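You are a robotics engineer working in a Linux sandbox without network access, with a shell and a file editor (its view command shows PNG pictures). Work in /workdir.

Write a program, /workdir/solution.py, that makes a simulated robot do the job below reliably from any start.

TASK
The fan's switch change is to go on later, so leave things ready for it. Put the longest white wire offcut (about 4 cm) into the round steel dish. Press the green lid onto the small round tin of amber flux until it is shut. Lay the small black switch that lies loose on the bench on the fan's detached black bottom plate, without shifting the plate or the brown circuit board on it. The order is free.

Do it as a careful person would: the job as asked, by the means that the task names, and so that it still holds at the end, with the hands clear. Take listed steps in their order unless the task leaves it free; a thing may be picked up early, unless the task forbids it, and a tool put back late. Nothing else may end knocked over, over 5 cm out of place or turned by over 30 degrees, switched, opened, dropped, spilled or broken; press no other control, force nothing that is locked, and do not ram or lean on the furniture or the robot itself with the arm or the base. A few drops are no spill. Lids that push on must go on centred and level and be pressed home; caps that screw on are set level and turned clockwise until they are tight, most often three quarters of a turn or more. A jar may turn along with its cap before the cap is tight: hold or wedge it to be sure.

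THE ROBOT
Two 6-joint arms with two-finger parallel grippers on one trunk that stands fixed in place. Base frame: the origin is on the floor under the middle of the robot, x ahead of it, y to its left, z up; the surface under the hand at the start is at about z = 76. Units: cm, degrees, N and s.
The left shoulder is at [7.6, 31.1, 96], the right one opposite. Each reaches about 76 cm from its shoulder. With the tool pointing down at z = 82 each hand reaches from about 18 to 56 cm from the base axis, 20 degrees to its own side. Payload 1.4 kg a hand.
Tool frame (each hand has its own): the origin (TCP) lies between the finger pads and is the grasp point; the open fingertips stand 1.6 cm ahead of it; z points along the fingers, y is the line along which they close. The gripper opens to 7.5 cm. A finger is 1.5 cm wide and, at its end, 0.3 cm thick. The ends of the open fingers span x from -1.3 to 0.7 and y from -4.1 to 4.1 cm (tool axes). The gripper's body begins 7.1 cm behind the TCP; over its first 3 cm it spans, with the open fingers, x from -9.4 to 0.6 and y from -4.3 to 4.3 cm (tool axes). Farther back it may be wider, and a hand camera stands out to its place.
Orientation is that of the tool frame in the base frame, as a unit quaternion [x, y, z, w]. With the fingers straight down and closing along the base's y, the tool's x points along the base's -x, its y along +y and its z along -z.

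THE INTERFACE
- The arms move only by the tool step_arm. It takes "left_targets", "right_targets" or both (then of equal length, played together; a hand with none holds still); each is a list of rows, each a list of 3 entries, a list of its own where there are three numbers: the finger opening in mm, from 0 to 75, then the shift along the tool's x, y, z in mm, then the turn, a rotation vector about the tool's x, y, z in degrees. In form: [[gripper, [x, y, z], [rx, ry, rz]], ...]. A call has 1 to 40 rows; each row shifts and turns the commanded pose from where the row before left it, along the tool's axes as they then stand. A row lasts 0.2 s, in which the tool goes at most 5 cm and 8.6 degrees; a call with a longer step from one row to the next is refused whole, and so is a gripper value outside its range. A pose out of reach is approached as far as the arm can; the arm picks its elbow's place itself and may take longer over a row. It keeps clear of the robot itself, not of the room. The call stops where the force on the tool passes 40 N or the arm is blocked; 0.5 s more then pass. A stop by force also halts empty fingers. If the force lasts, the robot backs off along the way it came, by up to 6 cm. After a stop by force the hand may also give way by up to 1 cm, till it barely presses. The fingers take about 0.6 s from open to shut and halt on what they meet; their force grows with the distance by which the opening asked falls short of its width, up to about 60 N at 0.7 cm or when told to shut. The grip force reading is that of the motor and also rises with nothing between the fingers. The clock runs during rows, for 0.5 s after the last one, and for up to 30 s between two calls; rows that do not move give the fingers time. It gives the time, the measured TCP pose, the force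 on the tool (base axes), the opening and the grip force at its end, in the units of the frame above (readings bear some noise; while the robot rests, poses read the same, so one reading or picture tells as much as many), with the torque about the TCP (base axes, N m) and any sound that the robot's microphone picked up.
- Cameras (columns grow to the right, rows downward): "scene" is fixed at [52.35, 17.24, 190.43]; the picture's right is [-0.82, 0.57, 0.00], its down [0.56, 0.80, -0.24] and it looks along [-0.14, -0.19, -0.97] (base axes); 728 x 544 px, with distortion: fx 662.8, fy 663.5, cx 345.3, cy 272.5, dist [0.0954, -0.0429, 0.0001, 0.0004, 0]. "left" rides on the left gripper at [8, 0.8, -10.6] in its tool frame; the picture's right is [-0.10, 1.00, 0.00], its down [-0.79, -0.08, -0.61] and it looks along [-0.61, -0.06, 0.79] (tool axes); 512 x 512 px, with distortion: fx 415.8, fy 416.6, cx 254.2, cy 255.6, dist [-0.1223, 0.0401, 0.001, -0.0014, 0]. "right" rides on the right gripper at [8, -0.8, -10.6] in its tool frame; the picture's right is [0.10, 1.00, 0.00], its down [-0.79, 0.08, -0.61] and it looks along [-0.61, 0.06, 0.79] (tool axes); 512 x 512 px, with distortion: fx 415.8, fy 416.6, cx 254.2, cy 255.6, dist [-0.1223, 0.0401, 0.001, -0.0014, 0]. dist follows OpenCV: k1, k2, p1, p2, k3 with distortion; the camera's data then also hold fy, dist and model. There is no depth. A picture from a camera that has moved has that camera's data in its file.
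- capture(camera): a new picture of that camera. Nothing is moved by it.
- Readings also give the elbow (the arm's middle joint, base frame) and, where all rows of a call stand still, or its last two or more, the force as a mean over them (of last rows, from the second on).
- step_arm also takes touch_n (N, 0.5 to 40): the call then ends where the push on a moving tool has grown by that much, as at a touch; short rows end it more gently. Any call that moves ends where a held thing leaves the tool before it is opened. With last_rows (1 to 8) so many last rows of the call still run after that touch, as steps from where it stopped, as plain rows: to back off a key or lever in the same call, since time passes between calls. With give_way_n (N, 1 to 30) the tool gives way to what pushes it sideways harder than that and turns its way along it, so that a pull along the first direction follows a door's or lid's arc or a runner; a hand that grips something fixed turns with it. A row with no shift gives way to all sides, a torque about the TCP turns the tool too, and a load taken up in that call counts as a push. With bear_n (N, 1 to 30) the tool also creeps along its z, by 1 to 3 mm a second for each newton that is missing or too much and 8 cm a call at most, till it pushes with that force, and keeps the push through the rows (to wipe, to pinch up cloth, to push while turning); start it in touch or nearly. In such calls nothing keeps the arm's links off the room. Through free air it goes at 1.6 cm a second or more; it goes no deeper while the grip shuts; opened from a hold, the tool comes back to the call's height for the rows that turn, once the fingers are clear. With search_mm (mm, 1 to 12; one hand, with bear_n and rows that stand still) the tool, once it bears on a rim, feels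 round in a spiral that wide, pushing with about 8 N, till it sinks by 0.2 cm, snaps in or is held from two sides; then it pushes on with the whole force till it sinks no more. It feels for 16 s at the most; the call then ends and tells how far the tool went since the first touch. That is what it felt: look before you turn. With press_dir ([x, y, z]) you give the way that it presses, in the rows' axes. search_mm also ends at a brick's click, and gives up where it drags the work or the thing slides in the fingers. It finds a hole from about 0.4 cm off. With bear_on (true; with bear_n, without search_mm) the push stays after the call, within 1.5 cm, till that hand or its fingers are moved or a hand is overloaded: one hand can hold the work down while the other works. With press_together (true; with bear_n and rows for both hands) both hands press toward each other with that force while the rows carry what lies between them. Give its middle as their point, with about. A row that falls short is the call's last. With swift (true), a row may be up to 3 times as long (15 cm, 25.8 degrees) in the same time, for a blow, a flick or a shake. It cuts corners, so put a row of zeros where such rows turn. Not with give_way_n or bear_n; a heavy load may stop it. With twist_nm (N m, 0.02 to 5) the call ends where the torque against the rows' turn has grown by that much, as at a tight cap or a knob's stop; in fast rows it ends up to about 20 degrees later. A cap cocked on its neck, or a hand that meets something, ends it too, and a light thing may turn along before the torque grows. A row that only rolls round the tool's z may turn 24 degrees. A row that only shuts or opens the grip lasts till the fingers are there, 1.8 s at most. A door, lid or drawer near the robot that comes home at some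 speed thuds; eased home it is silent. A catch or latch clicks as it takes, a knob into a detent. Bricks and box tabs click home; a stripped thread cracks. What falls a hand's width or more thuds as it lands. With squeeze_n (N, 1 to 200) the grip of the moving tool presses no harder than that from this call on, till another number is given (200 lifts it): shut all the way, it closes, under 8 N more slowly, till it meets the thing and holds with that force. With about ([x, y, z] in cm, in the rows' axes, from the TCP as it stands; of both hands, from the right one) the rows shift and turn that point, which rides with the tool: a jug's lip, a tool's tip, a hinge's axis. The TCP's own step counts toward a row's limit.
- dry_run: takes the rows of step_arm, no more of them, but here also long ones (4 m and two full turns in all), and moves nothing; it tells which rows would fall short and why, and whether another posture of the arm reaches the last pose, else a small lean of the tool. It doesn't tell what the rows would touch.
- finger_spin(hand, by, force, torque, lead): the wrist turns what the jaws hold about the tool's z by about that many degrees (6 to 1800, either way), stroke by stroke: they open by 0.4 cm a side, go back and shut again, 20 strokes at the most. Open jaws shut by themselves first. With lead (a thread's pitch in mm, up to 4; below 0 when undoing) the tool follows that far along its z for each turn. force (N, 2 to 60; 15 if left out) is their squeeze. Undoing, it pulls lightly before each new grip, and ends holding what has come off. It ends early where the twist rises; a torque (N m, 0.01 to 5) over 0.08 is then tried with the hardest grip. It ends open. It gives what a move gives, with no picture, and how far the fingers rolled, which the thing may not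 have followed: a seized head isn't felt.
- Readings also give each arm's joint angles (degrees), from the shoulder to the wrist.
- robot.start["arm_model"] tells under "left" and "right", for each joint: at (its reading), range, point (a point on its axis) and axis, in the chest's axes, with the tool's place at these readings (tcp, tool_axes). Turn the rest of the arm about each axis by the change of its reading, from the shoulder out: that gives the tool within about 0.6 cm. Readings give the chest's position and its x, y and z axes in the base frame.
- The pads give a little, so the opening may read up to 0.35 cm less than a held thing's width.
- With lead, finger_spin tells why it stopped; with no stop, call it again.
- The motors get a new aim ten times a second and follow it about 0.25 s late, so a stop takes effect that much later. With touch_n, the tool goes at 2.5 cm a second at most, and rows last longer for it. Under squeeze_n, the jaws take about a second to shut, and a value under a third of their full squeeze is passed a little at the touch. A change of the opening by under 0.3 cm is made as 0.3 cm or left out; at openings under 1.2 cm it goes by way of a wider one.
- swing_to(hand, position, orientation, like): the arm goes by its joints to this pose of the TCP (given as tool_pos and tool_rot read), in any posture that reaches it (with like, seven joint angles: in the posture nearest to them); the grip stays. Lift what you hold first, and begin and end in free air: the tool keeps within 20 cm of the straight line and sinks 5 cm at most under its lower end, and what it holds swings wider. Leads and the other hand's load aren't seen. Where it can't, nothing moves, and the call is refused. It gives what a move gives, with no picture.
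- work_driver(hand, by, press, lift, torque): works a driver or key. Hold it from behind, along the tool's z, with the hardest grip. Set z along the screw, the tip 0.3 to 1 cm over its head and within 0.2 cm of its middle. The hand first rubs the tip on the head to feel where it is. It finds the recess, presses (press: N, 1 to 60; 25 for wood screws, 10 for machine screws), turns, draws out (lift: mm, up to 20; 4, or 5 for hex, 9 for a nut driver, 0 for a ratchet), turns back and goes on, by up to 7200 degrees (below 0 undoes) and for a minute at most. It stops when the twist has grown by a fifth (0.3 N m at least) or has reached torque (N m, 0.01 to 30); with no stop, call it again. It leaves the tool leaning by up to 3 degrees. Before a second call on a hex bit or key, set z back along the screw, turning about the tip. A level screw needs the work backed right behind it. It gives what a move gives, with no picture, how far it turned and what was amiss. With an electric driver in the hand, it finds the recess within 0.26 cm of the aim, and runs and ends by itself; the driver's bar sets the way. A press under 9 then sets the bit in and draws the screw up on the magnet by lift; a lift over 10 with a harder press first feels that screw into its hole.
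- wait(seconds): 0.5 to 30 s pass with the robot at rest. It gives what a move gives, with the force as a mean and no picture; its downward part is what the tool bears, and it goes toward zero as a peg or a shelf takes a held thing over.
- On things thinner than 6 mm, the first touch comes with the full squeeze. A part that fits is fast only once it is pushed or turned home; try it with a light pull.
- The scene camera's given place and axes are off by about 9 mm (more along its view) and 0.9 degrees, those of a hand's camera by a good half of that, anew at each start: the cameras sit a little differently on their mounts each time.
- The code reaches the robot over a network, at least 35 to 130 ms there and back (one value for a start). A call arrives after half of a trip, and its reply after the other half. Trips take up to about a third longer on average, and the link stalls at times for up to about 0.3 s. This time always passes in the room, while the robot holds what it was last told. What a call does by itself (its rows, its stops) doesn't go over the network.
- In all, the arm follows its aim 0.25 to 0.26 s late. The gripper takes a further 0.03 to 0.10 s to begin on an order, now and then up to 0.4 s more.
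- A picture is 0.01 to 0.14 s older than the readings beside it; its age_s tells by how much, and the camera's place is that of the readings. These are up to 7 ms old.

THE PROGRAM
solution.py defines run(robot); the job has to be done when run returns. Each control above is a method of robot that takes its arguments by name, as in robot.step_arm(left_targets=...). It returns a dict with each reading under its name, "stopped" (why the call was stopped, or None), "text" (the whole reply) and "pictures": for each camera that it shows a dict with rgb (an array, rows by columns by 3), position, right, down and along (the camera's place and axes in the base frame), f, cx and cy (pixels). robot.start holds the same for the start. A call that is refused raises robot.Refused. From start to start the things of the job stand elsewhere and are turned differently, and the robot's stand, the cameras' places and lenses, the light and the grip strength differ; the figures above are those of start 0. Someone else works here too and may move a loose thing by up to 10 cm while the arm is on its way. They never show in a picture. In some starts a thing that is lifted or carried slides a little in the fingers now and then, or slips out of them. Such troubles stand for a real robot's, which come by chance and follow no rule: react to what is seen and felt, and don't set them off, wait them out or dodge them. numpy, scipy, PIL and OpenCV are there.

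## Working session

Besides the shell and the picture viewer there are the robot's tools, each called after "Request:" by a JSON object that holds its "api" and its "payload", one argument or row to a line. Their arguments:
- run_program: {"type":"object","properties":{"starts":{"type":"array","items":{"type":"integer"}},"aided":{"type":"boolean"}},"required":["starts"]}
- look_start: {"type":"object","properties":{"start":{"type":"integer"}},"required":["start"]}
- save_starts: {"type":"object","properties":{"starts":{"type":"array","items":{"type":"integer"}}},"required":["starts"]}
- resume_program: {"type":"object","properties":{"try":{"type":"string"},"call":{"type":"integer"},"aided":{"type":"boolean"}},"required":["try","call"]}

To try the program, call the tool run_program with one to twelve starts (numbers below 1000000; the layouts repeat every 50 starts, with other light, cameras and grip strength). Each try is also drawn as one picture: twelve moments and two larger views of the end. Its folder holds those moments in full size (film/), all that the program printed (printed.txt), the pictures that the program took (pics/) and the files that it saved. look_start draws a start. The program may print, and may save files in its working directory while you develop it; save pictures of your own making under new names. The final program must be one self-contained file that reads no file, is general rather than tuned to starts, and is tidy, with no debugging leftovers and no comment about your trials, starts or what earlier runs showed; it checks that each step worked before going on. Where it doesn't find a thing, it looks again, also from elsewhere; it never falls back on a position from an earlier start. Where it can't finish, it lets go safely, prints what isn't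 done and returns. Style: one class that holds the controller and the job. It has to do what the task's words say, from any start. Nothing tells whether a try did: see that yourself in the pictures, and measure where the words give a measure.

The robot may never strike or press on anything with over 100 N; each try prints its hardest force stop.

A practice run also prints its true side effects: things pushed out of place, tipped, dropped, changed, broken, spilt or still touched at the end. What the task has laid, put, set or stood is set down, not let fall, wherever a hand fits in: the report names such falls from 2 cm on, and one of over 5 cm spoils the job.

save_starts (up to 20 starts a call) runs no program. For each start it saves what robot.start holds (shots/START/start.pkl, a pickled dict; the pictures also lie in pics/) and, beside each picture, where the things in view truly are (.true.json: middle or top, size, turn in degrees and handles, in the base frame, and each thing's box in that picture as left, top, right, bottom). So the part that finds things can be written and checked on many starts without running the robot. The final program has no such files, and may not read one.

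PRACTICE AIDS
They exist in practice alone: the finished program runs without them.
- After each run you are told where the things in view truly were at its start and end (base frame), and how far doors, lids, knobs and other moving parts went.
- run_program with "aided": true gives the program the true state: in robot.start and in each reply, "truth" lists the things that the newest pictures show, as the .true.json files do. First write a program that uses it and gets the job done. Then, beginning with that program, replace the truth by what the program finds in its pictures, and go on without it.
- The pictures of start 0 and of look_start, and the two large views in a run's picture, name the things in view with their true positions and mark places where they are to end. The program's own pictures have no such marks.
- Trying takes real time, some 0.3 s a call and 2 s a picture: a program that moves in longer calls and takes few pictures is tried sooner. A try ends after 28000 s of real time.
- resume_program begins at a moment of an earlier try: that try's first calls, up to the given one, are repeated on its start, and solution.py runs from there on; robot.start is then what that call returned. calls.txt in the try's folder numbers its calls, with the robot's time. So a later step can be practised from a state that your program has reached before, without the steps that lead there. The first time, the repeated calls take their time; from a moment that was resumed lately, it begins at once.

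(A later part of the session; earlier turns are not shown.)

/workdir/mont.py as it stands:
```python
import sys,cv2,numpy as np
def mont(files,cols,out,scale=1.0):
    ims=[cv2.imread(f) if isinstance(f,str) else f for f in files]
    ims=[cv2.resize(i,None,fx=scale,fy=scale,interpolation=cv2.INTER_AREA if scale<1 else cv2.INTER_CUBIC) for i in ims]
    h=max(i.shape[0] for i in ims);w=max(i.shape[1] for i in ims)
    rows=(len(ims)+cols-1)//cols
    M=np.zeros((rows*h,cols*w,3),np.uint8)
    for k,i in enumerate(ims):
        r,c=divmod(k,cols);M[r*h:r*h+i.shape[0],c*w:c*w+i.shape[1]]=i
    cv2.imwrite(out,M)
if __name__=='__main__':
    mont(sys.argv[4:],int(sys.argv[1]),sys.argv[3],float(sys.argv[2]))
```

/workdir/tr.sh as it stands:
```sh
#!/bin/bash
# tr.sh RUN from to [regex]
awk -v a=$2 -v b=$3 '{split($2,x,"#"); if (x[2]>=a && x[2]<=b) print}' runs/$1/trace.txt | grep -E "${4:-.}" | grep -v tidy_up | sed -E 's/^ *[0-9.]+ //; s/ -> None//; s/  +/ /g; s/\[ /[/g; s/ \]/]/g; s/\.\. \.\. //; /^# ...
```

Request:
{"api": "run_program", "payload": {
  "starts": [92,45,7,19,32,112,2,27],
  "aided": true
}}

```text
start 92: the program ran to its end; ended at 190 s after 181 calls; force stops 0; side effects: none; picture: runs/040_start92/film.png
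truly, at the start (base frame, cm): white wire offcut middle [45.3, 13.6, 76.2], turned 21.0 degrees; screw dish middle [60.0, 27.0, 78.1], turned -90.0 degrees; flux tin lid middle [39.0, -5.2, 76.4], turned 30.0 degrees; flux tin middle [40.2, 23.4, 76.9], turned -98.0 degrees; new power switch middle [46.9, 1.1, 76.7], turned -17.0 degrees; fan bottom plate middle [65.4, -6.4, 78.7], turned -68.0 degrees; torch charging plug middle [33.8, -30.1, 79.7], turned -90.0 degrees; torch slider middle [28.1, -30.5, 79.2], slid to 0.0 (shut 0.0, open 0.7); yellow torch middle [29.9, -30.5, 77.5], turned -90.0 degrees; new power switch button middle [48.4, 0.7, 76.4], slid to -0.0 (shut 0.0, open 0.3); soldering iron switch middle [29.9, -38.5, 80.0], turned to -12.0 degrees (shut -12.0, open 12.0); power strip switch middle [39.0, -38.5, 80.0], turned to 12.0 degrees (shut -12.0, open 12.0); red meter lead middle [55.3, 45.4, 76.3]; teal cross screwdriver middle [69.3, 21.2, 77.4], turned 38.0 degrees; worn power switch button middle [63.1, -17.8, 80.7], slid to -0.0 (shut 0.0, open 0.3); worn power switch middle [63.9, -16.4, 80.5], turned -118.0 degrees
truly, at the end (base frame, cm): white wire offcut middle [59.0, 27.3, 77.6], turned -2.0 degrees; screw dish middle [60.0, 27.0, 78.1], turned -90.0 degrees; flux tin lid middle [40.3, 23.4, 77.6], turned 65.0 degrees; flux tin middle [40.3, 23.4, 76.9], turned -98.0 degrees; new power switch middle [61.0, -2.9, 80.7], turned 28.0 degrees; fan bottom plate middle [65.4, -6.4, 78.7], turned -68.0 degrees; soldering iron plug middle [30.3, -45.8, 81.0], turned -90.0 degrees; soldering iron switch middle [29.9, -38.5, 80.0], turned to -12.0 degrees (shut -12.0, open 12.0); power strip plug middle [39.3, -45.8, 81.0], turned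 -90.0 degrees; power strip switch middle [39.0, -38.5, 80.0], turned to 12.0 degrees (shut -12.0, open 12.0); torch slider middle [28.1, -30.5, 79.2], slid to 0.0 (shut 0.0, open 0.7); torch charging plug middle [33.8, -30.1, 79.7], turned -90.0 degrees; yellow torch middle [29.9, -30.5, 77.5], turned -90.0 degrees; power strip cord middle [49.5, -38.5, 79.0]; soldering iron cord middle [41.4, -49.6, 66.2]; red meter lead middle [55.3, 45.4, 76.3]
truly, parts that move: torch slider slides from 0 (shut) to 7 (open) mm: 0 at the start, 0 to 0 on the way, 0 at the end; new power switch button slides from 0 (shut) to 3 (open) mm: -0 at the start, -0 to -0 on the way, -0 at the end; soldering iron switch turns from -12 (shut) to 12 (open) degrees: -12 at the start, -12 to -12 on the way, -12 at the end; power strip switch turns from -12 (shut) to 12 (open) degrees: 12 at the start, 12 to 12 on the way, 12 at the end; worn power switch button slides from 0 (shut) to 3 (open) mm: -0 at the start, -0 to -0 on the way, -0 at the end; voltmeter dial turns from 0 (shut) to 90 (open) degrees: 0 at the start, 0 to 0 on the way, 0 at the end; fan speed slider slides from 0 (shut) to 5 (open) mm: 0 at the start, 0 to 0 on the way, 0 at the end; night lamp slider slides from 0 (shut) to 5 (open) mm: 0 at the start, 0 to 0 on the way, 0 at the end
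Done.
[] t 189.7 calls 182 real 178

start 45: the program ran to its end; ended at 195 s after 174 calls; force stops 0; side effects: none; picture: runs/040_start45/film.png
truly, at the start (base frame, cm): white wire offcut middle [48.4, 6.1, 76.2], turned 89.0 degrees; screw dish middle [55.0, 22.0, 78.1], turned -90.0 degrees; flux tin lid middle [34.3, -9.9, 76.4], turned -48.0 degrees; flux tin middle [34.9, 4.9, 76.9], turned -171.0 degrees; new power switch middle [36.0, -2.2, 76.7], turned -91.0 degrees; fan bottom plate middle [60.4, -11.4, 78.7], turned -68.0 degrees; new power switch button middle [36.0, -3.8, 76.4], slid to -0.0 (shut 0.0, open 0.3); torch charging plug middle [28.8, -35.1, 79.7], turned -90.0 degrees; torch slider middle [23.1, -35.5, 79.2], slid to 0.0 (shut 0.0, open 0.7); yellow torch middle [24.9, -35.5, 77.5], turned -90.0 degrees; worn power switch button middle [58.1, -22.8, 80.7], slid to -0.0 (shut 0.0, open 0.3); worn power switch middle [58.9, -21.4, 80.5], turned -118.0 degrees; red battery connector middle [61.1, -12.2, 80.7], turned -68.0 degrees; red battery wire middle [62.3, -11.0, 81.5]; black battery wire middle [61.1, -8.9, 79.6]; teal cross screwdriver middle [64.3, 16.2, 77.4], turned 38.0 degrees
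truly, at the end (base frame, cm): white wire offcut middle [54.1, 22.2, 77.6], turned 170.0 degrees; screw dish middle [55.0, 22.0, 78.1], turned -90.0 degrees; flux tin lid middle [34.9, 4.9, 77.6], turned -44.0 degrees; flux tin middle [34.9, 4.9, 76.9], turned -171.0 degrees; new power switch middle [55.7, -8.5, 80.7], turned -153.0 degrees; fan bottom plate middle [60.4, -11.4, 78.7], turned -68.0 degrees; soldering iron plug middle [25.3, -50.8, 81.0], turned -90.0 degrees; soldering iron switch middle [24.9, -43.5, 80.0], turned to -12.0 degrees (shut -12.0, open 12.0); power strip plug middle [34.3, -50.8, 81.0], turned -90.0 degrees; power strip switch middle [34.0, -43.5, 80.0], turned to 12.0 degrees (shut -12.0, open 12.0); torch charging plug middle [28.8, -35.1, 79.7], turned -90.0 degrees; torch slider middle [23.1, -35.5, 79.2], slid to 0.0 (shut 0.0, open 0.7); yellow torch middle [24.9, -35.5, 77.5], turned -90.0 degrees; power strip cord middle [44.5, -43.5, 79.0]; red meter lead middle [50.3, 40.4, 76.3]; soldering iron cord middle [36.4, -54.6, 66.2]
truly, parts that move: new power switch button slides from 0 (shut) to 3 (open) mm: -0 at the start, -0 to -0 on the way, -0 at the end; torch slider slides from 0 (shut) to 7 (open) mm: 0 at the start, 0 to 0 on the way, 0 at the end; worn power switch button slides from 0 (shut) to 3 (open) mm: -0 at the start, -0 to -0 on the way, -0 at the end; soldering iron switch turns from -12 (shut) to 12 (open) degrees: -12 at the start, -12 to -12 on the way, -12 at the end; power strip switch turns from -12 (shut) to 12 (open) degrees: 12 at the start, 12 to 12 on the way, 12 at the end; night lamp slider slides from 0 (shut) to 5 (open) mm: 0 at the start, 0 to 0 on the way, 0 at the end
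Done.
[] t 194.8 calls 175 real 182

start 7: the program ran to its end; ended at 341 s after 338 calls; force stops 0; side effects: none; picture: runs/040_start7/film.png
truly, at the start (base frame, cm): white wire offcut middle [35.5, 17.1, 76.2], turned -73.0 degrees; screw dish middle [55.0, 22.0, 78.1], turned -90.0 degrees; flux tin lid middle [25.5, -12.8, 76.4], turned 66.0 degrees; flux tin middle [22.8, 9.6, 76.9], turned -167.0 degrees; new power switch middle [43.4, -24.7, 76.7], turned -101.0 degrees; fan bottom plate middle [60.4, -11.4, 78.7], turned -68.0 degrees; new power switch button middle [43.1, -26.3, 76.4], slid to -0.0 (shut 0.0, open 0.3); torch slider middle [23.1, -35.5, 79.2], slid to 0.0 (shut 0.0, open 0.7); yellow torch middle [24.9, -35.5, 77.5], turned -90.0 degrees; worn power switch button middle [58.1, -22.8, 80.7], slid to -0.0 (shut 0.0, open 0.3); worn power switch middle [58.9, -21.4, 80.5], turned -118.0 degrees; red battery connector middle [61.1, -12.2, 80.7], turned -68.0 degrees; fan speed slider middle [60.5, -21.9, 81.2], slid to 0.0 (shut 0.0, open 0.5); power strip switch middle [34.0, -43.5, 80.0], turned to 12.0 degrees (shut -12.0, open 12.0); red battery wire middle [62.3, -11.0, 81.5]; black battery wire middle [61.1, -8.9, 79.6]
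truly, at the end (base frame, cm): white wire offcut middle [54.1, 22.4, 77.6], turned -9.0 degrees; screw dish middle [55.0, 22.0, 78.1], turned -90.0 degrees; flux tin lid middle [22.8, 9.6, 77.6], turned -7.0 degrees; flux tin middle [22.8, 9.6, 76.9], turned -167.0 degrees; new power switch middle [55.7, -8.1, 80.7], turned -159.0 degrees; fan bottom plate middle [60.4, -11.4, 78.7], turned -68.0 degrees; soldering iron plug middle [25.3, -50.8, 81.0], turned -90.0 degrees; soldering iron switch middle [24.9, -43.5, 80.0], turned to -12.0 degrees (shut -12.0, open 12.0); power strip plug middle [34.3, -50.8, 81.0], turned -90.0 degrees; power strip switch middle [34.0, -43.5, 80.0], turned to 12.0 degrees (shut -12.0, open 12.0); torch charging plug middle [28.8, -35.1, 79.7], turned -90.0 degrees; torch slider middle [23.1, -35.5, 79.2], slid to 0.0 (shut 0.0, open 0.7); yellow torch middle [24.9, -35.5, 77.5], turned -90.0 degrees; power strip cord middle [44.5, -43.5, 79.0]; red meter lead middle [50.3, 40.4, 76.3]; charger lead middle [51.5, -36.1, 77.8]
truly, parts that move: new power switch button slides from 0 (shut) to 3 (open) mm: -0 at the start, -0 to -0 on the way, -0 at the end; torch slider slides from 0 (shut) to 7 (open) mm: 0 at the start, 0 to 0 on the way, 0 at the end; worn power switch button slides from 0 (shut) to 3 (open) mm: -0 at the start, -0 to -0 on the way, -0 at the end; fan speed slider slides from 0 (shut) to 5 (open) mm: 0 at the start, 0 to 0 on the way, 0 at the end; power strip switch turns from -12 (shut) to 12 (open) degrees: 12 at the start, 12 to 12 on the way, 12 at the end; soldering iron switch turns from -12 (shut) to 12 (open) degrees: -12 at the start, -12 to -12 on the way, -12 at the end; voltmeter dial turns from 0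 (shut) to 90 (open) degrees: 0 at the start, 0 to 0 on the way, 0 at the end; night lamp slider slides from 0 (shut) to 5 (open) mm: 0 at the start, 0 to 0 on the way, 0 at the end
Done.
["217:the lid didn't snap home", 'relay', '259:the lid sat askew on the tin'] t 341.1 calls 339 real 308

start 19: the program ran to its end; ended at 215 s after 195 calls; force stops 0; side effects: none; picture: runs/040_start19/film.png
truly, at the start (base frame, cm): white wire offcut middle [51.3, 12.7, 76.2], turned 10.0 degrees; screw dish middle [60.0, 22.0, 78.1], turned -90.0 degrees; flux tin lid middle [44.8, -5.4, 76.4], turned -97.0 degrees; flux tin middle [28.3, 0.0, 76.9], turned -119.0 degrees; new power switch middle [40.2, -23.1, 76.7], turned -76.0 degrees; fan bottom plate middle [65.4, -11.4, 78.7], turned -68.0 degrees; new power switch button middle [40.6, -24.7, 76.4], slid to -0.0 (shut 0.0, open 0.3); torch charging plug middle [33.8, -35.1, 79.7], turned -90.0 degrees; torch slider middle [28.1, -35.5, 79.2], slid to 0.0 (shut 0.0, open 0.7); yellow torch middle [29.9, -35.5, 77.5], turned -90.0 degrees; soldering iron switch middle [29.9, -43.5, 80.0], turned to -12.0 degrees (shut -12.0, open 12.0); red meter lead middle [55.3, 40.4, 76.3]; power strip switch middle [39.0, -43.5, 80.0], turned to 12.0 degrees (shut -12.0, open 12.0); worn power switch button middle [63.1, -22.8, 80.7], slid to -0.0 (shut 0.0, open 0.3); worn power switch middle [63.9, -21.4, 80.5], turned -118.0 degrees; red battery connector middle [66.1, -12.2, 80.7], turned -68.0 degrees
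truly, at the end (base frame, cm): white wire offcut middle [59.0, 22.0, 77.6], turned -10.0 degrees; screw dish middle [60.0, 22.0, 78.1], turned -90.0 degrees; flux tin lid middle [28.3, 0.0, 77.6], turned -87.0 degrees; flux tin middle [28.3, 0.0, 76.9], turned -118.0 degrees; new power switch middle [60.7, -8.2, 80.7], turned 27.0 degrees; fan bottom plate middle [65.4, -11.4, 78.7], turned -68.0 degrees; soldering iron plug middle [30.3, -50.8, 81.0], turned -90.0 degrees; soldering iron switch middle [29.9, -43.5, 80.0], turned to -12.0 degrees (shut -12.0, open 12.0); power strip plug middle [39.3, -50.8, 81.0], turned -90.0 degrees; torch slider middle [28.1, -35.5, 79.2], slid to 0.0 (shut 0.0, open 0.7); power strip switch middle [39.0, -43.5, 80.0], turned to 12.0 degrees (shut -12.0, open 12.0); torch charging plug middle [33.8, -35.1, 79.7], turned -90.0 degrees; yellow torch middle [29.9, -35.5, 77.5], turned -90.0 degrees; power strip cord middle [49.5, -43.5, 79.0]; soldering iron cord middle [41.4, -54.6, 66.2]; red meter lead middle [55.3, 40.4, 76.3]
truly, parts that move: new power switch button slides from 0 (shut) to 3 (open) mm: -0 at the start, -0 to -0 on the way, -0 at the end; torch slider slides from 0 (shut) to 7 (open) mm: 0 at the start, 0 to 0 on the way, 0 at the end; soldering iron switch turns from -12 (shut) to 12 (open) degrees: -12 at the start, -12 to -12 on the way, -12 at the end; power strip switch turns from -12 (shut) to 12 (open) degrees: 12 at the start, 12 to 12 on the way, 12 at the end; worn power switch button slides from 0 (shut) to 3 (open) mm: -0 at the start, -0 to -0 on the way, -0 at the end; night lamp slider slides from 0 (shut) to 5 (open) mm: 0 at the start, 0 to 0 on the way, 0 at the end
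Done.
["50:the switch isn't where it was", "60:the lid isn't where it was", '112:the right arm fell short'] t 214.0 calls 196 real 207

start 32: the program ran to its end; ended at 208 s after 182 calls; force stops 0; side effects: none; picture: runs/040_start32/film.png
truly, at the start (base frame, cm): white wire offcut middle [42.8, 27.8, 76.2], turned -103.0 degrees; screw dish middle [55.0, 27.0, 78.1], turned -90.0 degrees; flux tin lid middle [28.7, -3.7, 76.4], turned -73.0 degrees; flux tin middle [34.1, 7.8, 76.9], turned 39.0 degrees; new power switch middle [37.2, -2.0, 76.7], turned -81.0 degrees; fan bottom plate middle [60.4, -6.4, 78.7], turned -68.0 degrees; new power switch button middle [37.5, -3.6, 76.4], slid to -0.0 (shut 0.0, open 0.3); yellow torch middle [24.9, -30.5, 77.5], turned -90.0 degrees; teal cross screwdriver middle [64.3, 21.2, 77.4], turned 38.0 degrees; red meter lead middle [50.3, 45.4, 76.3]; worn power switch button middle [58.1, -17.8, 80.7], slid to -0.0 (shut 0.0, open 0.3); worn power switch middle [58.9, -16.4, 80.5], turned -118.0 degrees; red battery connector middle [61.1, -7.2, 80.7], turned -68.0 degrees; black battery wire middle [61.1, -3.9, 79.6]; red battery wire middle [62.3, -6.0, 81.5]; power strip switch middle [34.0, -38.5, 80.0], turned to 12.0 degrees (shut -12.0, open 12.0)
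truly, at the end (base frame, cm): white wire offcut middle [54.0, 27.0, 77.6], turned 172.0 degrees; screw dish middle [55.0, 27.0, 78.1], turned -90.0 degrees; flux tin lid middle [34.1, 7.8, 77.6], turned -58.0 degrees; flux tin middle [34.1, 7.8, 76.9], turned 39.0 degrees; new power switch middle [55.2, -3.9, 80.7], turned 30.0 degrees; fan bottom plate middle [60.4, -6.4, 78.7], turned -68.0 degrees; soldering iron plug middle [25.3, -45.8, 81.0], turned -90.0 degrees; power strip plug middle [34.3, -45.8, 81.0], turned -90.0 degrees; soldering iron switch middle [24.9, -38.5, 80.0], turned to -12.0 degrees (shut -12.0, open 12.0); power strip switch middle [34.0, -38.5, 80.0], turned to 12.0 degrees (shut -12.0, open 12.0); torch charging plug middle [28.8, -30.1, 79.7], turned -90.0 degrees; torch slider middle [23.1, -30.5, 79.2], slid to 0.0 (shut 0.0, open 0.7); yellow torch middle [24.9, -30.5, 77.5], turned -90.0 degrees; power strip cord middle [44.5, -38.5, 79.0]; red meter lead middle [50.3, 45.4, 76.3]; soldering iron cord middle [36.4, -49.6, 66.2]
truly, parts that move: new power switch button slides from 0 (shut) to 3 (open) mm: -0 at the start, -0 to -0 on the way, -0 at the end; worn power switch button slides from 0 (shut) to 3 (open) mm: -0 at the start, -0 to -0 on the way, -0 at the end; power strip switch turns from -12 (shut) to 12 (open) degrees: 12 at the start, 12 to 12 on the way, 12 at the end; voltmeter dial turns from 0 (shut) to 90 (open) degrees: 0 at the start, 0 to 0 on the way, 0 at the end; soldering iron switch turns from -12 (shut) to 12 (open) degrees: -12 at the start, -12 to -12 on the way, -12 at the end; torch slider slides from 0 (shut) to 7 (open) mm: 0 at the start, 0 to 0 on the way, 0 at the end; night lamp slider slides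 from 0 (shut) to 5 (open) mm: 0 at the start, 0 to 0 on the way, 0 at the end
Done.
["57:the switch isn't where it was"] t 207.9 calls 183 real 197

start 112: the program ran to its end; ended at 323 s after 295 calls; force stops 0; side effects: none; picture: runs/040_start112/film.png
truly, at the start (base frame, cm): white wire offcut middle [44.4, 1.7, 76.2], turned -119.0 degrees; screw dish middle [55.0, 22.0, 78.1], turned -90.0 degrees; flux tin lid middle [36.4, -18.1, 76.4], turned 6.0 degrees; flux tin middle [23.6, 13.6, 76.9], turned -114.0 degrees; new power switch middle [40.1, -23.9, 76.7], turned 100.0 degrees; fan bottom plate middle [60.4, -11.4, 78.7], turned -68.0 degrees; new power switch button middle [39.8, -22.3, 76.4], slid to -0.0 (shut 0.0, open 0.3); torch charging plug middle [28.8, -35.1, 79.7], turned -90.0 degrees; yellow torch middle [24.9, -35.5, 77.5], turned -90.0 degrees; soldering iron switch middle [24.9, -43.5, 80.0], turned to -12.0 degrees (shut -12.0, open 12.0); power strip switch middle [34.0, -43.5, 80.0], turned to 12.0 degrees (shut -12.0, open 12.0); worn power switch button middle [58.1, -22.8, 80.7], slid to -0.0 (shut 0.0, open 0.3); worn power switch middle [58.9, -21.4, 80.5], turned -118.0 degrees; charger lead middle [51.5, -36.1, 77.8]; power strip cord middle [44.5, -43.5, 79.0]; fan speed slider middle [60.5, -21.9, 81.2], slid to 0.0 (shut 0.0, open 0.5)
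truly, at the end (base frame, cm): white wire offcut middle [54.1, 22.3, 77.6], turned -9.0 degrees; screw dish middle [55.0, 22.0, 78.1], turned -90.0 degrees; flux tin lid middle [23.4, 13.8, 77.6], turned 57.0 degrees; flux tin middle [23.4, 13.8, 76.9], turned -114.0 degrees; new power switch middle [55.1, -8.8, 80.7], turned 29.0 degrees; fan bottom plate middle [60.4, -11.4, 78.7], turned -68.0 degrees; soldering iron plug middle [25.3, -50.8, 81.0], turned -90.0 degrees; soldering iron switch middle [24.9, -43.5, 80.0], turned to -12.0 degrees (shut -12.0, open 12.0); power strip plug middle [34.3, -50.8, 81.0], turned -90.0 degrees; power strip switch middle [34.0, -43.5, 80.0], turned to 12.0 degrees (shut -12.0, open 12.0); torch charging plug middle [28.8, -35.1, 79.7], turned -90.0 degrees; torch slider middle [23.1, -35.5, 79.2], slid to 0.0 (shut 0.0, open 0.7); yellow torch middle [24.9, -35.5, 77.5], turned -90.0 degrees; power strip cord middle [44.5, -43.5, 79.0]; red meter lead middle [50.3, 40.4, 76.3]; soldering iron cord middle [36.4, -54.6, 66.2]
truly, parts that move: new power switch button slides from 0 (shut) to 3 (open) mm: -0 at the start, -0 to -0 on the way, -0 at the end; soldering iron switch turns from -12 (shut) to 12 (open) degrees: -12 at the start, -12 to -12 on the way, -12 at the end; power strip switch turns from -12 (shut) to 12 (open) degrees: 12 at the start, 12 to 12 on the way, 12 at the end; worn power switch button slides from 0 (shut) to 3 (open) mm: -0 at the start, -0 to -0 on the way, -0 at the end; fan speed slider slides from 0 (shut) to 5 (open) mm: 0 at the start, 0 to 0 on the way, 0 at the end; torch slider slides from 0 (shut) to 7 (open) mm: 0 at the start, 0 to 0 on the way, 0 at the end; night lamp slider slides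 from 0 (shut) to 5 (open) mm: 0 at the start, 0 to 0 on the way, 0 at the end; voltmeter dial turns from 0 (shut) to 90 (open) degrees: 0 at the start, 0 to 0 on the way, 0 at the end
Done.
['177:the right arm fell short', 'relay', '218:the lid sat askew on the tin'] t 323.1 calls 296 real 291

start 2: the program ran to its end; ended at 198 s after 176 calls; force stops 0; side effects: none; picture: runs/040_start2/film.png
truly, at the start (base frame, cm): white wire offcut middle [35.2, 15.5, 76.2], turned 28.0 degrees; screw dish middle [55.0, 22.0, 78.1], turned -90.0 degrees; flux tin lid middle [27.9, -5.2, 76.4], turned -35.0 degrees; flux tin middle [29.1, 8.5, 76.9], turned -80.0 degrees; new power switch middle [31.0, -14.7, 76.7], turned -24.0 degrees; fan bottom plate middle [60.4, -11.4, 78.7], turned -68.0 degrees; new power switch button middle [32.5, -15.3, 76.4], slid to -0.0 (shut 0.0, open 0.3); torch charging plug middle [28.8, -35.1, 79.7], turned -90.0 degrees; torch slider middle [23.1, -35.5, 79.2], slid to 0.0 (shut 0.0, open 0.7); yellow torch middle [24.9, -35.5, 77.5], turned -90.0 degrees; teal cross screwdriver middle [64.3, 16.2, 77.4], turned 38.0 degrees; soldering iron switch middle [24.9, -43.5, 80.0], turned to -12.0 degrees (shut -12.0, open 12.0); worn power switch button middle [58.1, -22.8, 80.7], slid to -0.0 (shut 0.0, open 0.3); worn power switch middle [58.9, -21.4, 80.5], turned -118.0 degrees; red battery connector middle [61.1, -12.2, 80.7], turned -68.0 degrees; black battery wire middle [61.1, -8.8, 79.6]
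truly, at the end (base frame, cm): white wire offcut middle [54.4, 21.9, 77.6], turned -11.0 degrees; screw dish middle [55.0, 22.0, 78.1], turned -90.0 degrees; flux tin lid middle [29.1, 8.7, 77.6], turned -43.0 degrees; flux tin middle [29.1, 8.7, 76.9], turned -80.0 degrees; new power switch middle [55.4, -8.5, 80.7], turned 24.0 degrees; fan bottom plate middle [60.4, -11.4, 78.7], turned -68.0 degrees; soldering iron plug middle [25.3, -50.8, 81.0], turned -90.0 degrees; soldering iron switch middle [24.9, -43.5, 80.0], turned to -12.0 degrees (shut -12.0, open 12.0); power strip plug middle [34.3, -50.8, 81.0], turned -90.0 degrees; power strip switch middle [34.1, -43.5, 80.0], turned to 12.0 degrees (shut -12.0, open 12.0); torch charging plug middle [28.8, -35.1, 79.7], turned -90.0 degrees; torch slider middle [23.1, -35.5, 79.2], slid to 0.0 (shut 0.0, open 0.7); yellow torch middle [24.9, -35.5, 77.5], turned -90.0 degrees; power strip cord middle [44.5, -43.5, 79.0]; red meter lead middle [50.3, 40.4, 76.3]; soldering iron cord middle [36.4, -54.6, 66.2]
truly, parts that move: new power switch button slides from 0 (shut) to 3 (open) mm: -0 at the start, -0 to -0 on the way, -0 at the end; torch slider slides from 0 (shut) to 7 (open) mm: 0 at the start, 0 to 0 on the way, 0 at the end; soldering iron switch turns from -12 (shut) to 12 (open) degrees: -12 at the start, -12 to -12 on the way, -12 at the end; worn power switch button slides from 0 (shut) to 3 (open) mm: -0 at the start, -0 to -0 on the way, -0 at the end; voltmeter dial turns from 0 (shut) to 90 (open) degrees: 0 at the start, 0 to 0 on the way, 0 at the end; power strip switch turns from -12 (shut) to 12 (open) degrees: 12 at the start, 12 to 12 on the way, 12 at the end; night lamp slider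 slides from 0 (shut) to 5 (open) mm: 0 at the start, 0 to 0 on the way, 0 at the end
Done.
["100:the lid isn't where it was"] t 198.0 calls 177 real 183

start 27: the program ran to its end; ended at 472 s after 422 calls; force stops 0; side effects: none; picture: runs/040_start27/film.png
truly, at the start (base frame, cm): white wire offcut middle [42.5, 23.5, 76.2], turned -121.0 degrees; screw dish middle [60.0, 27.0, 78.1], turned -90.0 degrees; flux tin lid middle [38.0, -0.6, 76.4], turned -100.0 degrees; flux tin middle [50.4, 15.2, 76.9], turned -99.0 degrees; new power switch middle [35.6, -8.7, 76.7], turned -133.0 degrees; fan bottom plate middle [65.4, -6.4, 78.7], turned -68.0 degrees; new power switch button middle [34.5, -9.8, 76.4], slid to -0.0 (shut 0.0, open 0.3); torch slider middle [28.1, -30.5, 79.2], slid to 0.0 (shut 0.0, open 0.7); yellow torch middle [29.9, -30.5, 77.5], turned -90.0 degrees; soldering iron switch middle [29.9, -38.5, 80.0], turned to -12.0 degrees (shut -12.0, open 12.0); power strip switch middle [39.0, -38.5, 80.0], turned to 12.0 degrees (shut -12.0, open 12.0); red meter lead middle [55.3, 45.4, 76.3]; worn power switch middle [63.9, -16.4, 80.5], turned -118.0 degrees; black battery wire middle [66.1, -3.9, 79.6]; red battery wire middle [67.3, -6.0, 81.5]; fan control board middle [66.9, -12.9, 80.7], turned -118.0 degrees
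truly, at the end (base frame, cm): white wire offcut middle [59.1, 27.1, 77.6], turned 179.0 degrees; screw dish middle [60.0, 27.0, 78.1], turned -90.0 degrees; flux tin lid middle [50.5, 15.2, 77.6], turned -76.0 degrees; flux tin middle [50.5, 15.2, 76.9], turned -98.0 degrees; new power switch middle [60.9, -3.3, 80.7], turned -150.0 degrees; fan bottom plate middle [65.4, -6.4, 78.7], turned -68.0 degrees; soldering iron plug middle [30.3, -45.8, 81.0], turned -90.0 degrees; soldering iron switch middle [29.9, -38.5, 80.0], turned to -12.0 degrees (shut -12.0, open 12.0); power strip plug middle [39.3, -45.8, 81.0], turned -90.0 degrees; power strip switch middle [39.0, -38.5, 80.0], turned to 12.0 degrees (shut -12.0, open 12.0); torch slider middle [28.1, -30.5, 79.2], slid to 0.0 (shut 0.0, open 0.7); torch charging plug middle [33.8, -30.1, 79.7], turned -90.0 degrees; yellow torch middle [29.9, -30.5, 77.5], turned -90.0 degrees; power strip cord middle [49.5, -38.5, 79.0]; soldering iron cord middle [41.4, -49.6, 66.2]; red meter lead middle [55.3, 45.4, 76.3]
truly, parts that move: new power switch button slides from 0 (shut) to 3 (open) mm: -0 at the start, -0 to -0 on the way, -0 at the end; torch slider slides from 0 (shut) to 7 (open) mm: 0 at the start, 0 to 0 on the way, 0 at the end; soldering iron switch turns from -12 (shut) to 12 (open) degrees: -12 at the start, -12 to -12 on the way, -12 at the end; power strip switch turns from -12 (shut) to 12 (open) degrees: 12 at the start, 12 to 12 on the way, 12 at the end; night lamp slider slides from 0 (shut) to 5 (open) mm: 0 at the start, 0 to 0 on the way, 0 at the end; worn power switch button slides from 0 (shut) to 3 (open) mm: -0 at the start, -0 to -0 on the way, -0 at the end; fan speed slider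 slides from 0 (shut) to 5 (open) mm: 0 at the start, 0 to 0 on the way, 0 at the end
Done.
['127:stopped in row 1 (left hand): the held thing ', 'relay', '168:the lid sat askew on the tin', "195:the tin isn't where it was", "240:the tin isn't where it was", "312:the tin isn't where it was"] t 471.9 calls 423 real 411
```

```bash
cd /workdir && ./tr.sh 040_start27 108 422 'survey|XX|sight tin|relay|pick|search|seat|press|choose' 260
```

```text
#115 pick left lid .. tip [37.87 -1.13 78.29] lag -0.94 w 5.76 F -2.1 sink 0.21
#117 sight tin view 5.00 -> [50.39 15.08 75.75] y0 s0.44 t[-1.65 -3.23] TRUE [50.4, 15.2, 76.9] y-99.0 t0
#127 XX seat_lid Setback('stopped in row 1 (left hand): the held thing left the tool; the commanded pose is now the measured one')
#130 survey plate [64.1 -8.9 76.] y21 s0.96; dish [58.4 24. 76.] y0 s0.66; lid [46.6 13.8 76.] y0 s0.43
#130 choose left lid [46.6 13.8 85.] -> <-22,10,0>
#133 choose left lid [48.71 15.83 77.31] -> <-19,21,-2>
#151 pick left lid .. tip [48.14 16.46 79.53] lag -0.75 w 5.72 F -2.1 sink 0.00
#168 relay left lid .. tip [24.99 47.84 98.2] lag -0.20 w 7.52 F -2.5 sink 0.00
#168 XX shut_tin Setback('the lid sat askew on the tin')
#169 survey plate [64.1 -8.9 76.] y24 s0.95; dish [58.6 23.8 76.] y0 s0.66; lid [33.2 -2.4 76.] y0 s0.43; tin [49. 12.2 76.] y0 s0.82
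#169 choose left lid [33.2 -2.4 85.] -> <-50,10,0>
#172 choose left lid [34.32 -0.68 76.22] -> <-47,12,-0>
#193 pick left lid .. tip [33.9 0.34 78.53] lag -0.69 w 5.68 F -1.6 sink 0.19
#195 XX sight Setback("the tin isn't where it was")
#214 survey plate [64.1 -8.9 76.] y24 s0.96; dish [58.4 24. 76.] y0 s0.66; lid [33.2 -2. 76.] y0 s0.43; tin [49. 12.2 76.] y0 s0.79
#214 choose left lid [33.2 -2. 85.] -> <-50,10,-0>
#217 choose left lid [34.15 -0.37 76.14] -> <-47,12,-0>
#238 pick left lid .. tip [33.81 0.35 78.56] lag -0.66 w 5.68 F -2.0 sink 0.21
#240 XX sight Setback("the tin isn't where it was")
#259 survey plate [64.1 -8.9 76.] y24 s0.96; dish [58.6 23.8 76.] y0 s0.66; lid [33.2 -2. 76.] y0 s0.44; tin [49. 12.2 76.] y0 s0.79
#259 choose right lid [33.2 -2. 85.] -> <46,0,0>
#262 choose right lid [34.52 1.98 77.] 2.00 -> <48,0,0>
#286 choose left lid [34.25 -2.02 85.] -> <-49,10,0>
#289 choose left lid [34.04 -4.39 76.24] -> <-51,13,0>
#310 pick left lid .. tip [33.72 -3.44 78.49] lag -0.74 w 5.72 F -2.6 sink 0.26
#312 XX sight Setback("the tin isn't where it was")
#331 survey plate [64.1 -8.9 76.] y24 s0.96; dish [58.4 24. 76.] y0 s0.66; lid [33.2 -5.8 76.] y0 s0.43; tin [49. 12.2 76.] y0 s0.79
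#338 search tin 
#338 choose left lid [33.2 -5.8 85.] -> <-53,10,-0>
#341 choose left lid [34.16 -4.24 76.22] -> <-6,16,-2>
#363 pick left lid .. tip [33.89 -3.2 78.79] lag -0.60 w 5.88 F -3.0 sink 0.15
#365 sight tin view 5.00 -> [50.78 15.33 75.72] y0 s0.65 t[-0.39 -1.91] TRUE [50.5, 15.2, 76.9] y-99.0 t0
#391 seat_lid left tip [50.01 15.1 80.25] lag -0.75 w 7.28 F -2.1 sink 0.15
#419 press_lid left tip [50.6 15.53 80.73] lag -0.81 w 0.00 F -2.6 sink 0.15 TRUE lid-tin [0. 0. 0.7] t0
#422 survey plate [64.1 -8.9 76.] y24 s0.96; dish [58.4 24. 76.] y0 s0.66; lid [49.2 12. 76.] y0 s0.39
```

```bash
cd /workdir && ./tr.sh 040_start7 150 340 'XX|lower|lid_over|relay|pick|seat|press|choose|release' 230
```

```text
#164 lower left [21.89 7.19 78.18] 1.50 -> True tip [21.91 7.18 78.45] lag 3.31 w 0.00 F 9.1 sink 0.36 TRUE lid-tin [-0.4 0.3 1.3] t3
#180 press_lid left tip [22.28 7.39 83.28] lag 1.87 w 0.00 F -2.6 sink 0.36 TRUE lid-tin [-0.3 0.2 1.2] t11
#201 lower left [22.01 7.09 78.16] 1.50 -> True tip [22. 7.02 78.48] lag 3.37 w 0.00 F 8.3 sink 0.36 TRUE lid-tin [-0.3 0.2 1.3] t3
#217 press_lid left tip [22.34 7.3 83.26] lag 1.88 w 0.00 F -2.2 sink 0.36 TRUE lid-tin [-0.2 0.2 1.1] t10
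#217 XX shut_tin Setback("the lid didn't snap home")
#220 choose left lid [24.6 9. 85.] -> <-48,-0,0>
#223 choose left lid [22.31 7.65 77.56] -> <36,-1,-12>
#238 lower left [22.35 8.31 78.05] 0.00 -> False tip [22.41 8.28 78.1] lag 0.58 w 7.49 F 2.8 sink 0.00 TRUE lid-tin [-0.2 0.2 1.1] t10
#241 pick left lid .. tip [22.36 8.4 81.09] lag -0.00 w 5.81 F -2.1 sink 0.00
#254 lower left [34. 0. 76.] 2.60 -> True tip [33.93 -0.07 76.08] lag 1.67 w 5.81 F 5.2 sink 0.00
#257 release left tip [33.7 0.58 78.51] lag -0.40 w 7.18 F -1.9 sink 0.00
#259 relay left lid .. tip [24.98 48. 98.55] lag 0.15 w 7.49 F -3.7 sink 0.00
#259 XX shut_tin Setback('the lid sat askew on the tin')
#260 choose left lid [36.4 0.2 85.] -> <-44,10,0>
#263 choose left lid [34.62 -0.73 76.3] -> <-62,4,1>
#281 lower left [34.1 -0.46 75.92] 1.50 -> True tip [34.14 -0.54 76.17] lag 1.48 w 7.49 F 3.6 sink 0.00
#285 pick left lid .. tip [34.04 -0.31 78.7] lag -0.44 w 5.85 F -2.9 sink 0.09
#292 lid_over_rim left [22.24 7.46 77.37] -> [22.25 7.46 81.08 -0.05 -0.03] [22.17 7.48 77.39] tip [22.36 7.25 81.32] lag 0.54 w 5.85 F 1.1 sink 0.09 TRUE lid-tin [0.2 -0.4 4.8] t1 askew 0.9
#295 lid_over_rim left [22.17 7.48 77.39] -> [22.11 7.52 80.08 -0.06 -0.04] [22.08 7.52 77.4] tip [22.22 7.31 80.32] lag 0.66 w 5.85 F 1.6 sink 0.09 TRUE lid-tin [0.2 -0.3 3.8] t0 askew 0.6
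#297 lid_over_rim left [22.08 7.52 77.4] -> [22.17 7.52 79.47 -0.06 -0.04] [22.1 7.6 77.42] tip [22.28 7.31 79.7] lag 0.65 w 5.85 F 1.3 sink 0.09 TRUE lid-tin [0.2 -0.3 3.2] t0 askew 0.5
#312 lower left [22.14 7.51 77.65] 1.20 -> True tip [22.18 7.48 76.73] lag 1.43 w 5.74 F 8.2 sink 0.09 TRUE lid-tin [0. 0. 0.8] t0
#315 release left tip [21.8 8.08 79.72] lag -0.08 w 7.11 F -2.2 sink 0.09 TRUE lid-tin [0. 0. 0.8] t0
#315 seat_lid left tip [21.8 8.08 79.72] lag -0.08 w 7.11 F -2.2 sink 0.09
#329 lower left [22.22 7.36 78.13] 1.50 -> True tip [22.2 7.37 78.1] lag 1.27 w 0.00 F 7.6 sink 0.09 TRUE lid-tin [0. 0. 0.8] t0
#335 press_lid left tip [22.29 7.5 81.21] lag -0.17 w 0.00 F -2.5 sink 0.09 TRUE lid-tin [0. 0. 0.7] t0
```

```bash
cd /workdir && cat dev.py; ls runs/040_start27/pics | head -80; ./tr.sh 040_start27 168 196 . 250
```

```text
import pickle,json,glob,sys
for f in ['head','const','geo','vis1']+[x for x in ['vis2','vis3','arm','job'] if glob.glob(f'src/{x}.py')]: exec(compile(open(f'/workdir/src/{f}.py').read(),f,'exec'))
from mont import mont
np.set_printoptions(precision=2,suppress=True,linewidth=200)
def tool(r,h):return np.array(r[h+'_tool_pos']),Rotation.from_quat(r[h+'_tool_rot']).as_matrix()
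def mount(d,h):
    v=make_view(d['pictures'][h]);p,R=tool(d,h);v.place=R.T@(v.place-p);v.axes=R.T@v.axes
    return fit_camera_mount(v,d[h+'_gripper_width'])
def hview(pic,r,h,m):
    v=make_view(pic);p,R=tool(r,h);v.place=p+R@m.place;v.axes=R@m.axes;hide_gripper(v,p,R,r[h+'_gripper_width']);return v
def views(run):
    log=pickle.load(open(f'runs/{run}/log.pkl','rb'));d=log[0][2];M={h:mount(d,h)[0] for h in ['left','right']};last=dict(d)
    for n,k,r in log:
        last.update(r)
        if n=='capture' and k['camera']!='scene':
            h=k['camera'];v=hview(r['pictures'][h],last,h,M[h]);v.T={t['name']:t for t in r.get('truth',[])};v.p,v.R=tool(last,h);v.h=h;v.w=last[h+'_gripper_width'];v.q=np.array(last[h+'_joint angles']);yield v
def draw(v,*pts,s=2):
    im=v.rgb[...,::-1].copy();im[v.hidden>0]*=[1.5,1,1];im=cv2.resize(im.clip(0,255).astype(np.uint8),None,fx=s,fy=s,interpolation=cv2.INTER_CUBIC)
    for P in pts:
        for u in np.reshape(P,(-1,2)):cv2.circle(im,(int((u[0]+.5)*s),int((u[1]+.5)*s)),1,(0,0,255),-1)
    return im
import re,functools
@functools.lru_cache(3)
def load(run):
    log=pickle.load(open(f'runs/{run}/log.pkl','rb'));return log,{h:mount(log[0][2],h)[0] for h in ['left','right']}
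def call_view(run,i):
    log,M=load(run);last={};T={}
    for n,k,r in log[:i+1]:
        last.update(r);T.update({t['name']:t for t in r.get('truth') or []})
    h=k['camera'];v=hview(r['pictures'][h],last,h,M[h]);v.T=T;v.p,v.R=tool(last,h);v.tip=v.p+v.R@TIP;v.h=h;v.w=last[h+'_gripper_width'];return v
def calls(run,pat):
    return [(int(re.search(r'#(\d+)',l).group(1)),l) for l in open(f'runs/{run}/trace.txt') if re.search(pat,l)]
def runs(pat):return sorted(p.split('/')[1] for p in glob.glob(f'runs/{pat}/trace.txt'))
000_left.json
000_left.png
000_right.json
000_right.png
000_scene.json
000_scene.png
004_scene.json
004_scene.png
008_left.json
008_left.png
010_left.json
010_left.png
013_left.json
013_left.png
015_left.json
015_left.png
033_left.json
033_left.png
051_left.json
051_left.png
055_scene.json
055_scene.png
059_right.json
059_right.png
062_right.json
062_right.png
064_right.json
064_right.png
066_right.json
066_right.png
085_right.json
085_right.png
106_right.json
106_right.png
110_scene.json
110_scene.png
114_left.json
114_left.png
116_left.json
116_left.png
118_left.json
118_left.png
120_left.json
120_left.png
139_left.json
139_left.png
142_left.json
142_left.png
148_left.json
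148_left.png
153_scene.json
153_scene.png
156_left.json
156_left.png
158_left.json
158_left.png
161_left.json
161_left.png
163_left.json
163_left.png
196_scene.json
196_scene.png
199_left.json
199_left.png
201_left.json
201_left.png
203_left.json
203_left.png
206_left.json
206_left.png
224_left.json
224_left.png
245_scene.json
245_scene.png
248_left.json
248_left.png
250_left.json
250_left.png
252_left.json
252_left.png
#168 relay left lid .. tip [24.99 47.84 98.2] lag -0.20 w 7.52 F -2.5 sink 0.00
#168 XX shut_tin Setback('the lid sat askew on the tin')
#169 survey plate [64.1 -8.9 76.] y24 s0.95; dish [58.6 23.8 76.] y0 s0.66; lid [33.2 -2.4 76.] y0 s0.43; tin [49. 12.2 76.] y0 s0.82
#169 choose left lid [33.2 -2.4 85.] -> <-50,10,0>
#172 sight lid view 7.00 -> [34.32 -0.68 76.22] y0 s1.00 t[-1.67 -1.02] TRUE [34.2, 0.8, 76.4] y-105.0 t0
#172 choose left lid [34.32 -0.68 76.22] -> <-47,12,-0>
#174 sight lid view 3.50 -> [34.44 -0.35 76.17] y0 s1.00 t[-0.95 -1.42] TRUE [34.2, 0.8, 76.4] y-105.0 t0
#176 sight lid view 2.50 -> [34.31 -0.15 76.22] y0 s1.00 t[-1.35 -1.08] TRUE [34.2, 0.8, 76.4] y-105.0 t0
#178 sight lid view 2.50 -> [34.27 -0.13 76.13] y0 s1.00 t[-1.48 -1.] TRUE [34.2, 0.8, 76.4] y-105.0 t0
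#189 lower left [34.27 -0.13 76.13] 1.50 -> True tip [34.17 -0.01 76.37] lag 1.21 w 7.48 F 6.5 sink 0.00
#189 sight lid view 2.69 -> [34.27 -0.13 75.94] y0 s1.00 t[-1.5 -0.96] TRUE [34.2, 0.8, 76.4] y-105.0 t0
#193 pick left lid .. tip [33.9 0.34 78.53] lag -0.69 w 5.68 F -1.6 sink 0.19
#194 carry left [51.99 13.22 82.8] <-21,12,0> tip [52.03 13.05 83.26] lag 0.46 w 5.68 F -1.6 sink 0.19
#195 XX sight Setback("the tin isn't where it was")
#196 carry left [34.18 0. 79.42] <-47,12,0> tip [34.12 0.26 78.73] lag -0.69 w 5.68 F -2.2 sink 0.19
```

```bash
cd /workdir && cat src/geo.py src/vis1.py
```

```text
# Geometry

def unit(v):
    v = np.asarray(v, float)
    return v / np.linalg.norm(v, axis=-1, keepdims=True)


def turn(rotvec):
    return Rotation.from_rotvec(rotvec).as_matrix()


def turn_between(start, end):
    """Rotation vector (base axes) that takes one orientation to another."""
    return Rotation.from_matrix(end @ np.swapaxes(start, -1, -2)).as_rotvec()


def tool_axes(yaw, pitch=0.0, lean=0.0):
    """Fingers down with the camera behind them, pitched toward the heading `yaw` and leaning to its left."""
    angles = np.stack(np.broadcast_arrays(yaw, np.negative(pitch), lean), axis=-1)
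    return Rotation.from_euler("ZYX", angles, degrees=True).as_matrix() * [-1.0, 1.0, -1.0]


def wrap(degrees):
    return (degrees + 180.0) % 360.0 - 180.0


def heading(v):
    return float(np.degrees(np.arctan2(v[1], v[0])))


def along(degrees):
    return np.array([np.cos(np.radians(degrees)), np.sin(np.radians(degrees)), 0.0])


def polyline(corners, spacing):
    """Points spread over a polyline, and the line's direction at each."""
    points, tangents = [], []
    corners = np.asarray(corners, float)
    for a, b in zip(corners[:-1], corners[1:]):
        n = max(1, int(round(np.linalg.norm(b - a) / spacing)))
        points.append(a + np.outer((np.arange(n) + 0.5) / n, b - a))
        tangents.append(np.tile(unit(b - a), (n, 1)))
    return np.vstack(points), np.vstack(tangents)


# Pictures, and outlines in them

def make_view(picture):
    """A picture with its lens and pose. `hidden` marks pixels that show the robot."""
    axes = np.column_stack([picture["right"], picture["down"], picture["along"]])
    rgb = np.asarray(picture["rgb"], np.float32)
    lens = np.array([[picture["f"], 0, picture["cx"]], [0, picture.get("fy", picture["f"]), picture["cy"]], [0, 0, 1]])
    return SimpleNamespace(rgb=rgb, grey=rgb.mean(axis=2), lens=lens,
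                           dist=np.array(picture.get("dist", [0] * 5), float),
                           place=np.array(picture["position"], float),
                           axes=Rotation.from_matrix(axes).as_matrix(),
                           hidden=np.zeros(rgb.shape[:2], np.float32))


def project(view, points):
    q = (np.asarray(points, float) - view.place) @ view.axes
    depth = np.maximum(q[..., 2], 1e-3)
    x, y = np.clip(q[..., 0] / depth, -2, 2), np.clip(q[..., 1] / depth, -2, 2)
    k1, k2, p1, p2, k3 = view.dist
    r2 = np.minimum(x * x + y * y, 1.2)
    gain = 1 + r2 * (k1 + r2 * (k2 + r2 * k3))
    u = x * gain + 2 * p1 * x * y + p2 * (r2 + 2 * x * x)
    v = y * gain + 2 * p2 * x * y + p1 * (r2 + 2 * y * y)
    return np.stack([u, v], axis=-1) * np.diag(view.lens)[:2] + view.lens[:2, 2]


def sample(image, pixels, outside=None):
    pixels = np.asarray(pixels, np.float32)
    grid = pixels if pixels.ndim == 3 else pixels.reshape(1, -1, 2)
    border = cv2.BORDER_REPLICATE if outside is None else cv2.BORDER_CONSTANT
    values = cv2.remap(image, grid, None, cv2.INTER_LINEAR, borderMode=border, borderValue=outside or 0)
    return values.reshape(pixels.shape[:-1] + image.shape[2:])


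def in_sight(view, pixels):
    return sample(view.hidden, pixels, outside=1.0) < 0.01


def edge_pixels(view, points, tangents):
    """Pixels of an outline, and its normals in the picture (to the right of its course)."""
    pixels = project(view, points)
    course = unit(project(view, points + 0.01 * tangents) - pixels + 1e-12)
    return pixels, np.stack([-course[..., 1], course[..., 0]], axis=-1)


def edge_strength(image, pixels, normals, gap=1.5):
    return sample(image, pixels + gap * normals) - sample(image, pixels - gap * normals)


def fit_outline(view, image, outline, guess, leeway, reaches, least, ridge=False):
    """Fit a model's outline to the steps (or bright lines) of an image.

    `outline(x)` gives pixels and normals that point to the brighter side; `leeway` is how far
    each parameter may stray from `guess`. Gives the parameters, and for each outline point
    whether it is in sight and whether an edge of at least `least` was found on it.
    """
    guess = np.asarray(guess, float)
    x = guess.copy()
    for reach in reaches:
        pixels, normals = outline(x)
        steps = np.arange(-reach, reach + 0.01, 0.5)
        probes = pixels[:, None] + steps[None, :, None] * normals[:, None]
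        side = normals[:, None]
        if ridge:
            response = sample(image, probes) - 0.5 * (sample(image, probes + 2.5 * side)
                                                      + sample(image, probes - 2.5 * side))
        else:
            response = edge_strength(image, probes, side, 1.0)
        best = np.argmax(response * (1 - 0.4 * (steps / reach) ** 2), axis=1).clip(1, len(steps) - 2)
        before, peak, after = (response[np.arange(len(best)), best + k] for k in (-1, 0, 1))
        shift = steps[best] + np.clip(0.25 * (after - before) / np.maximum(2 * peak - before - after, 1e-6), -0.5, 0.5)
        found = pixels + shift[:, None] * normals
        seen = in_sight(view, found)
        used = seen & (peak > least)
        if used.sum() < 8:
            return x, seen, np.zeros_like(seen)
        scale = max(0.6, reach / 5)
        for _ in range(4):
            def misfit(p):
                return ((outline(p)[0] - found) * normals).sum(axis=1)
            error = misfit(x)
            slopes = np.column_stack([(misfit(x + 1e-3 * d) - error) * 1e3 for d in np.diag(leeway)])
            weighted = slopes.T * (used / (scale ** 2 + error ** 2))
            step = np.linalg.solve(weighted @ slopes + np.eye(len(x)), weighted @ error + (x - guess) / leeway)
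            x = x - leeway * step
    return x, seen, used & (np.abs(misfit(x)) < 1.2)


# The hand cameras, the lid and the rim of the tin

def moved_view(view, shift, rotvec=(0.0, 0.0, 0.0)):
    return SimpleNamespace(**{**vars(view), "place": view.place + shift, "axes": turn(rotvec) @ view.axes})


def log_grey(view, blur=0.8):
    return cv2.GaussianBlur(np.log(view.grey + 10), (0, 0), blur)


def fit_camera_mount(view, opening):
    """Correct a hand camera's pose (given in tool axes) by the fingers that it sees."""
    points, tangents = polyline(FINGER + [0, opening / 2, 0], 0.2)
    points, tangents = np.vstack([points, points * MIRROR]), np.vstack([-tangents, tangents * MIRROR])
    image = log_grey(view)
    span = np.arange(-1.8, 1.81, 0.2)
    shifts = np.stack(np.meshgrid(span, span, span), axis=-1).reshape(-1, 3)
    pixels, normals = edge_pixels(view, points[None, ::2] - shifts[:, None], tangents[None, ::2])
    shift = shifts[np.clip(edge_strength(image, pixels, normals, 4), -0.3, 0.3).mean(axis=1).argmax()]
    x, _, on_edge = fit_outline(view, image, lambda p: edge_pixels(moved_view(view, p[:3], p[3:]), points, tangents),
                                np.r_[shift, 0, 0, 0], np.repeat([0.5, 0.006], 3), (8, 4, 2), 0.04)
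    return moved_view(view, x[:3], x[3:]), on_edge.mean()


def hide(view, outline, border):
    pixels = outline.round().astype(np.int32)
    cv2.fillPoly(view.hidden, [pixels], 1.0)
    cv2.polylines(view.hidden, [pixels], True, 1.0, border)


def hide_gripper(view, position, axes, opening):
    outline = np.vstack([FINGER[0] + [-2.5, 0, -3], FINGER, FINGER[-1] + [0.1, 1.1, -1.5]]) + [0, opening / 2, 0]
    body = np.array([[0.7, -9, -5.5], [0.7, 0, -5.5], [0.7, 9, -5.5], [0.7, 9, -7.5], [0.7, -9, -7.5], [0.7, -9, -5.5]])
    for shape in (outline, outline * MIRROR, body):
        hide(view, project(view, position + polyline(shape, 0.1)[0] @ axes.T), 5)
    view.hidden[int(0.85 * len(view.hidden)):] = 1.0


def circle(x, radius, height=0.0, count=96):
    """A circle round x[:3], tilted by x[3:5], and its direction (clockwise from above)."""
    angles = np.linspace(0, 2 * np.pi, count, endpoint=False)
    radial = np.column_stack([np.cos(angles), np.sin(angles), np.zeros(count)])
    axes = turn([x[3], x[4], 0.0])
    return x[:3] + (radius * radial + height * UP) @ axes.T, np.cross(radial, UP) @ axes.T


def normal_of(x):
    return turn([x[3], x[4], 0.0]) @ UP


def greenness(rgb):
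    return (rgb[..., 1] - 0.5 * (rgb[..., 0] + rgb[..., 2])) / (rgb.sum(axis=-1) + 40)


def lid_outline(view, x):
    """The lid's silhouette: at each bearing, the outermost of its profile's circles."""
    rings = [edge_pixels(view, *circle(x, radius, height)) for radius, height in LID_PROFILE]
    pixels, inward = np.array([ring[0] for ring in rings]), rings[1][1]
    outermost = (pixels * inward).sum(axis=2).argmin(axis=0)
    return pixels[outermost, np.arange(len(inward))], inward


def fit_lid(view, guess, leeway=(1.0, 1.0, 1.0, 0.08, 0.08)):
    """The lid's pose (middle of its lower edge, two tilts), and the share of its outline found."""
    image = greenness(cv2.GaussianBlur(view.rgb, (0, 0), 0.8))
    x, _, on_edge = fit_outline(view, image, lambda p: lid_outline(view, p), guess, np.array(leeway),
                                (16, 10, 5, 3, 2), 0.012)
    return x, on_edge.mean()


def fit_rim(view, guess, leeway, reaches):
    """The pose of the tin's bright rim, and the share of it found."""
    image = np.log(cv2.GaussianBlur(view.rgb[..., 1] + 2 * view.rgb[..., 2], (0, 0), 0.8) + 60)
    x, _, on_edge = fit_outline(view, image, lambda p: edge_pixels(view, *circle(p, RIM_RADIUS)), guess,
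                                np.array(leeway), reaches, 0.06, ridge=True)
    return x, on_edge.mean()
```

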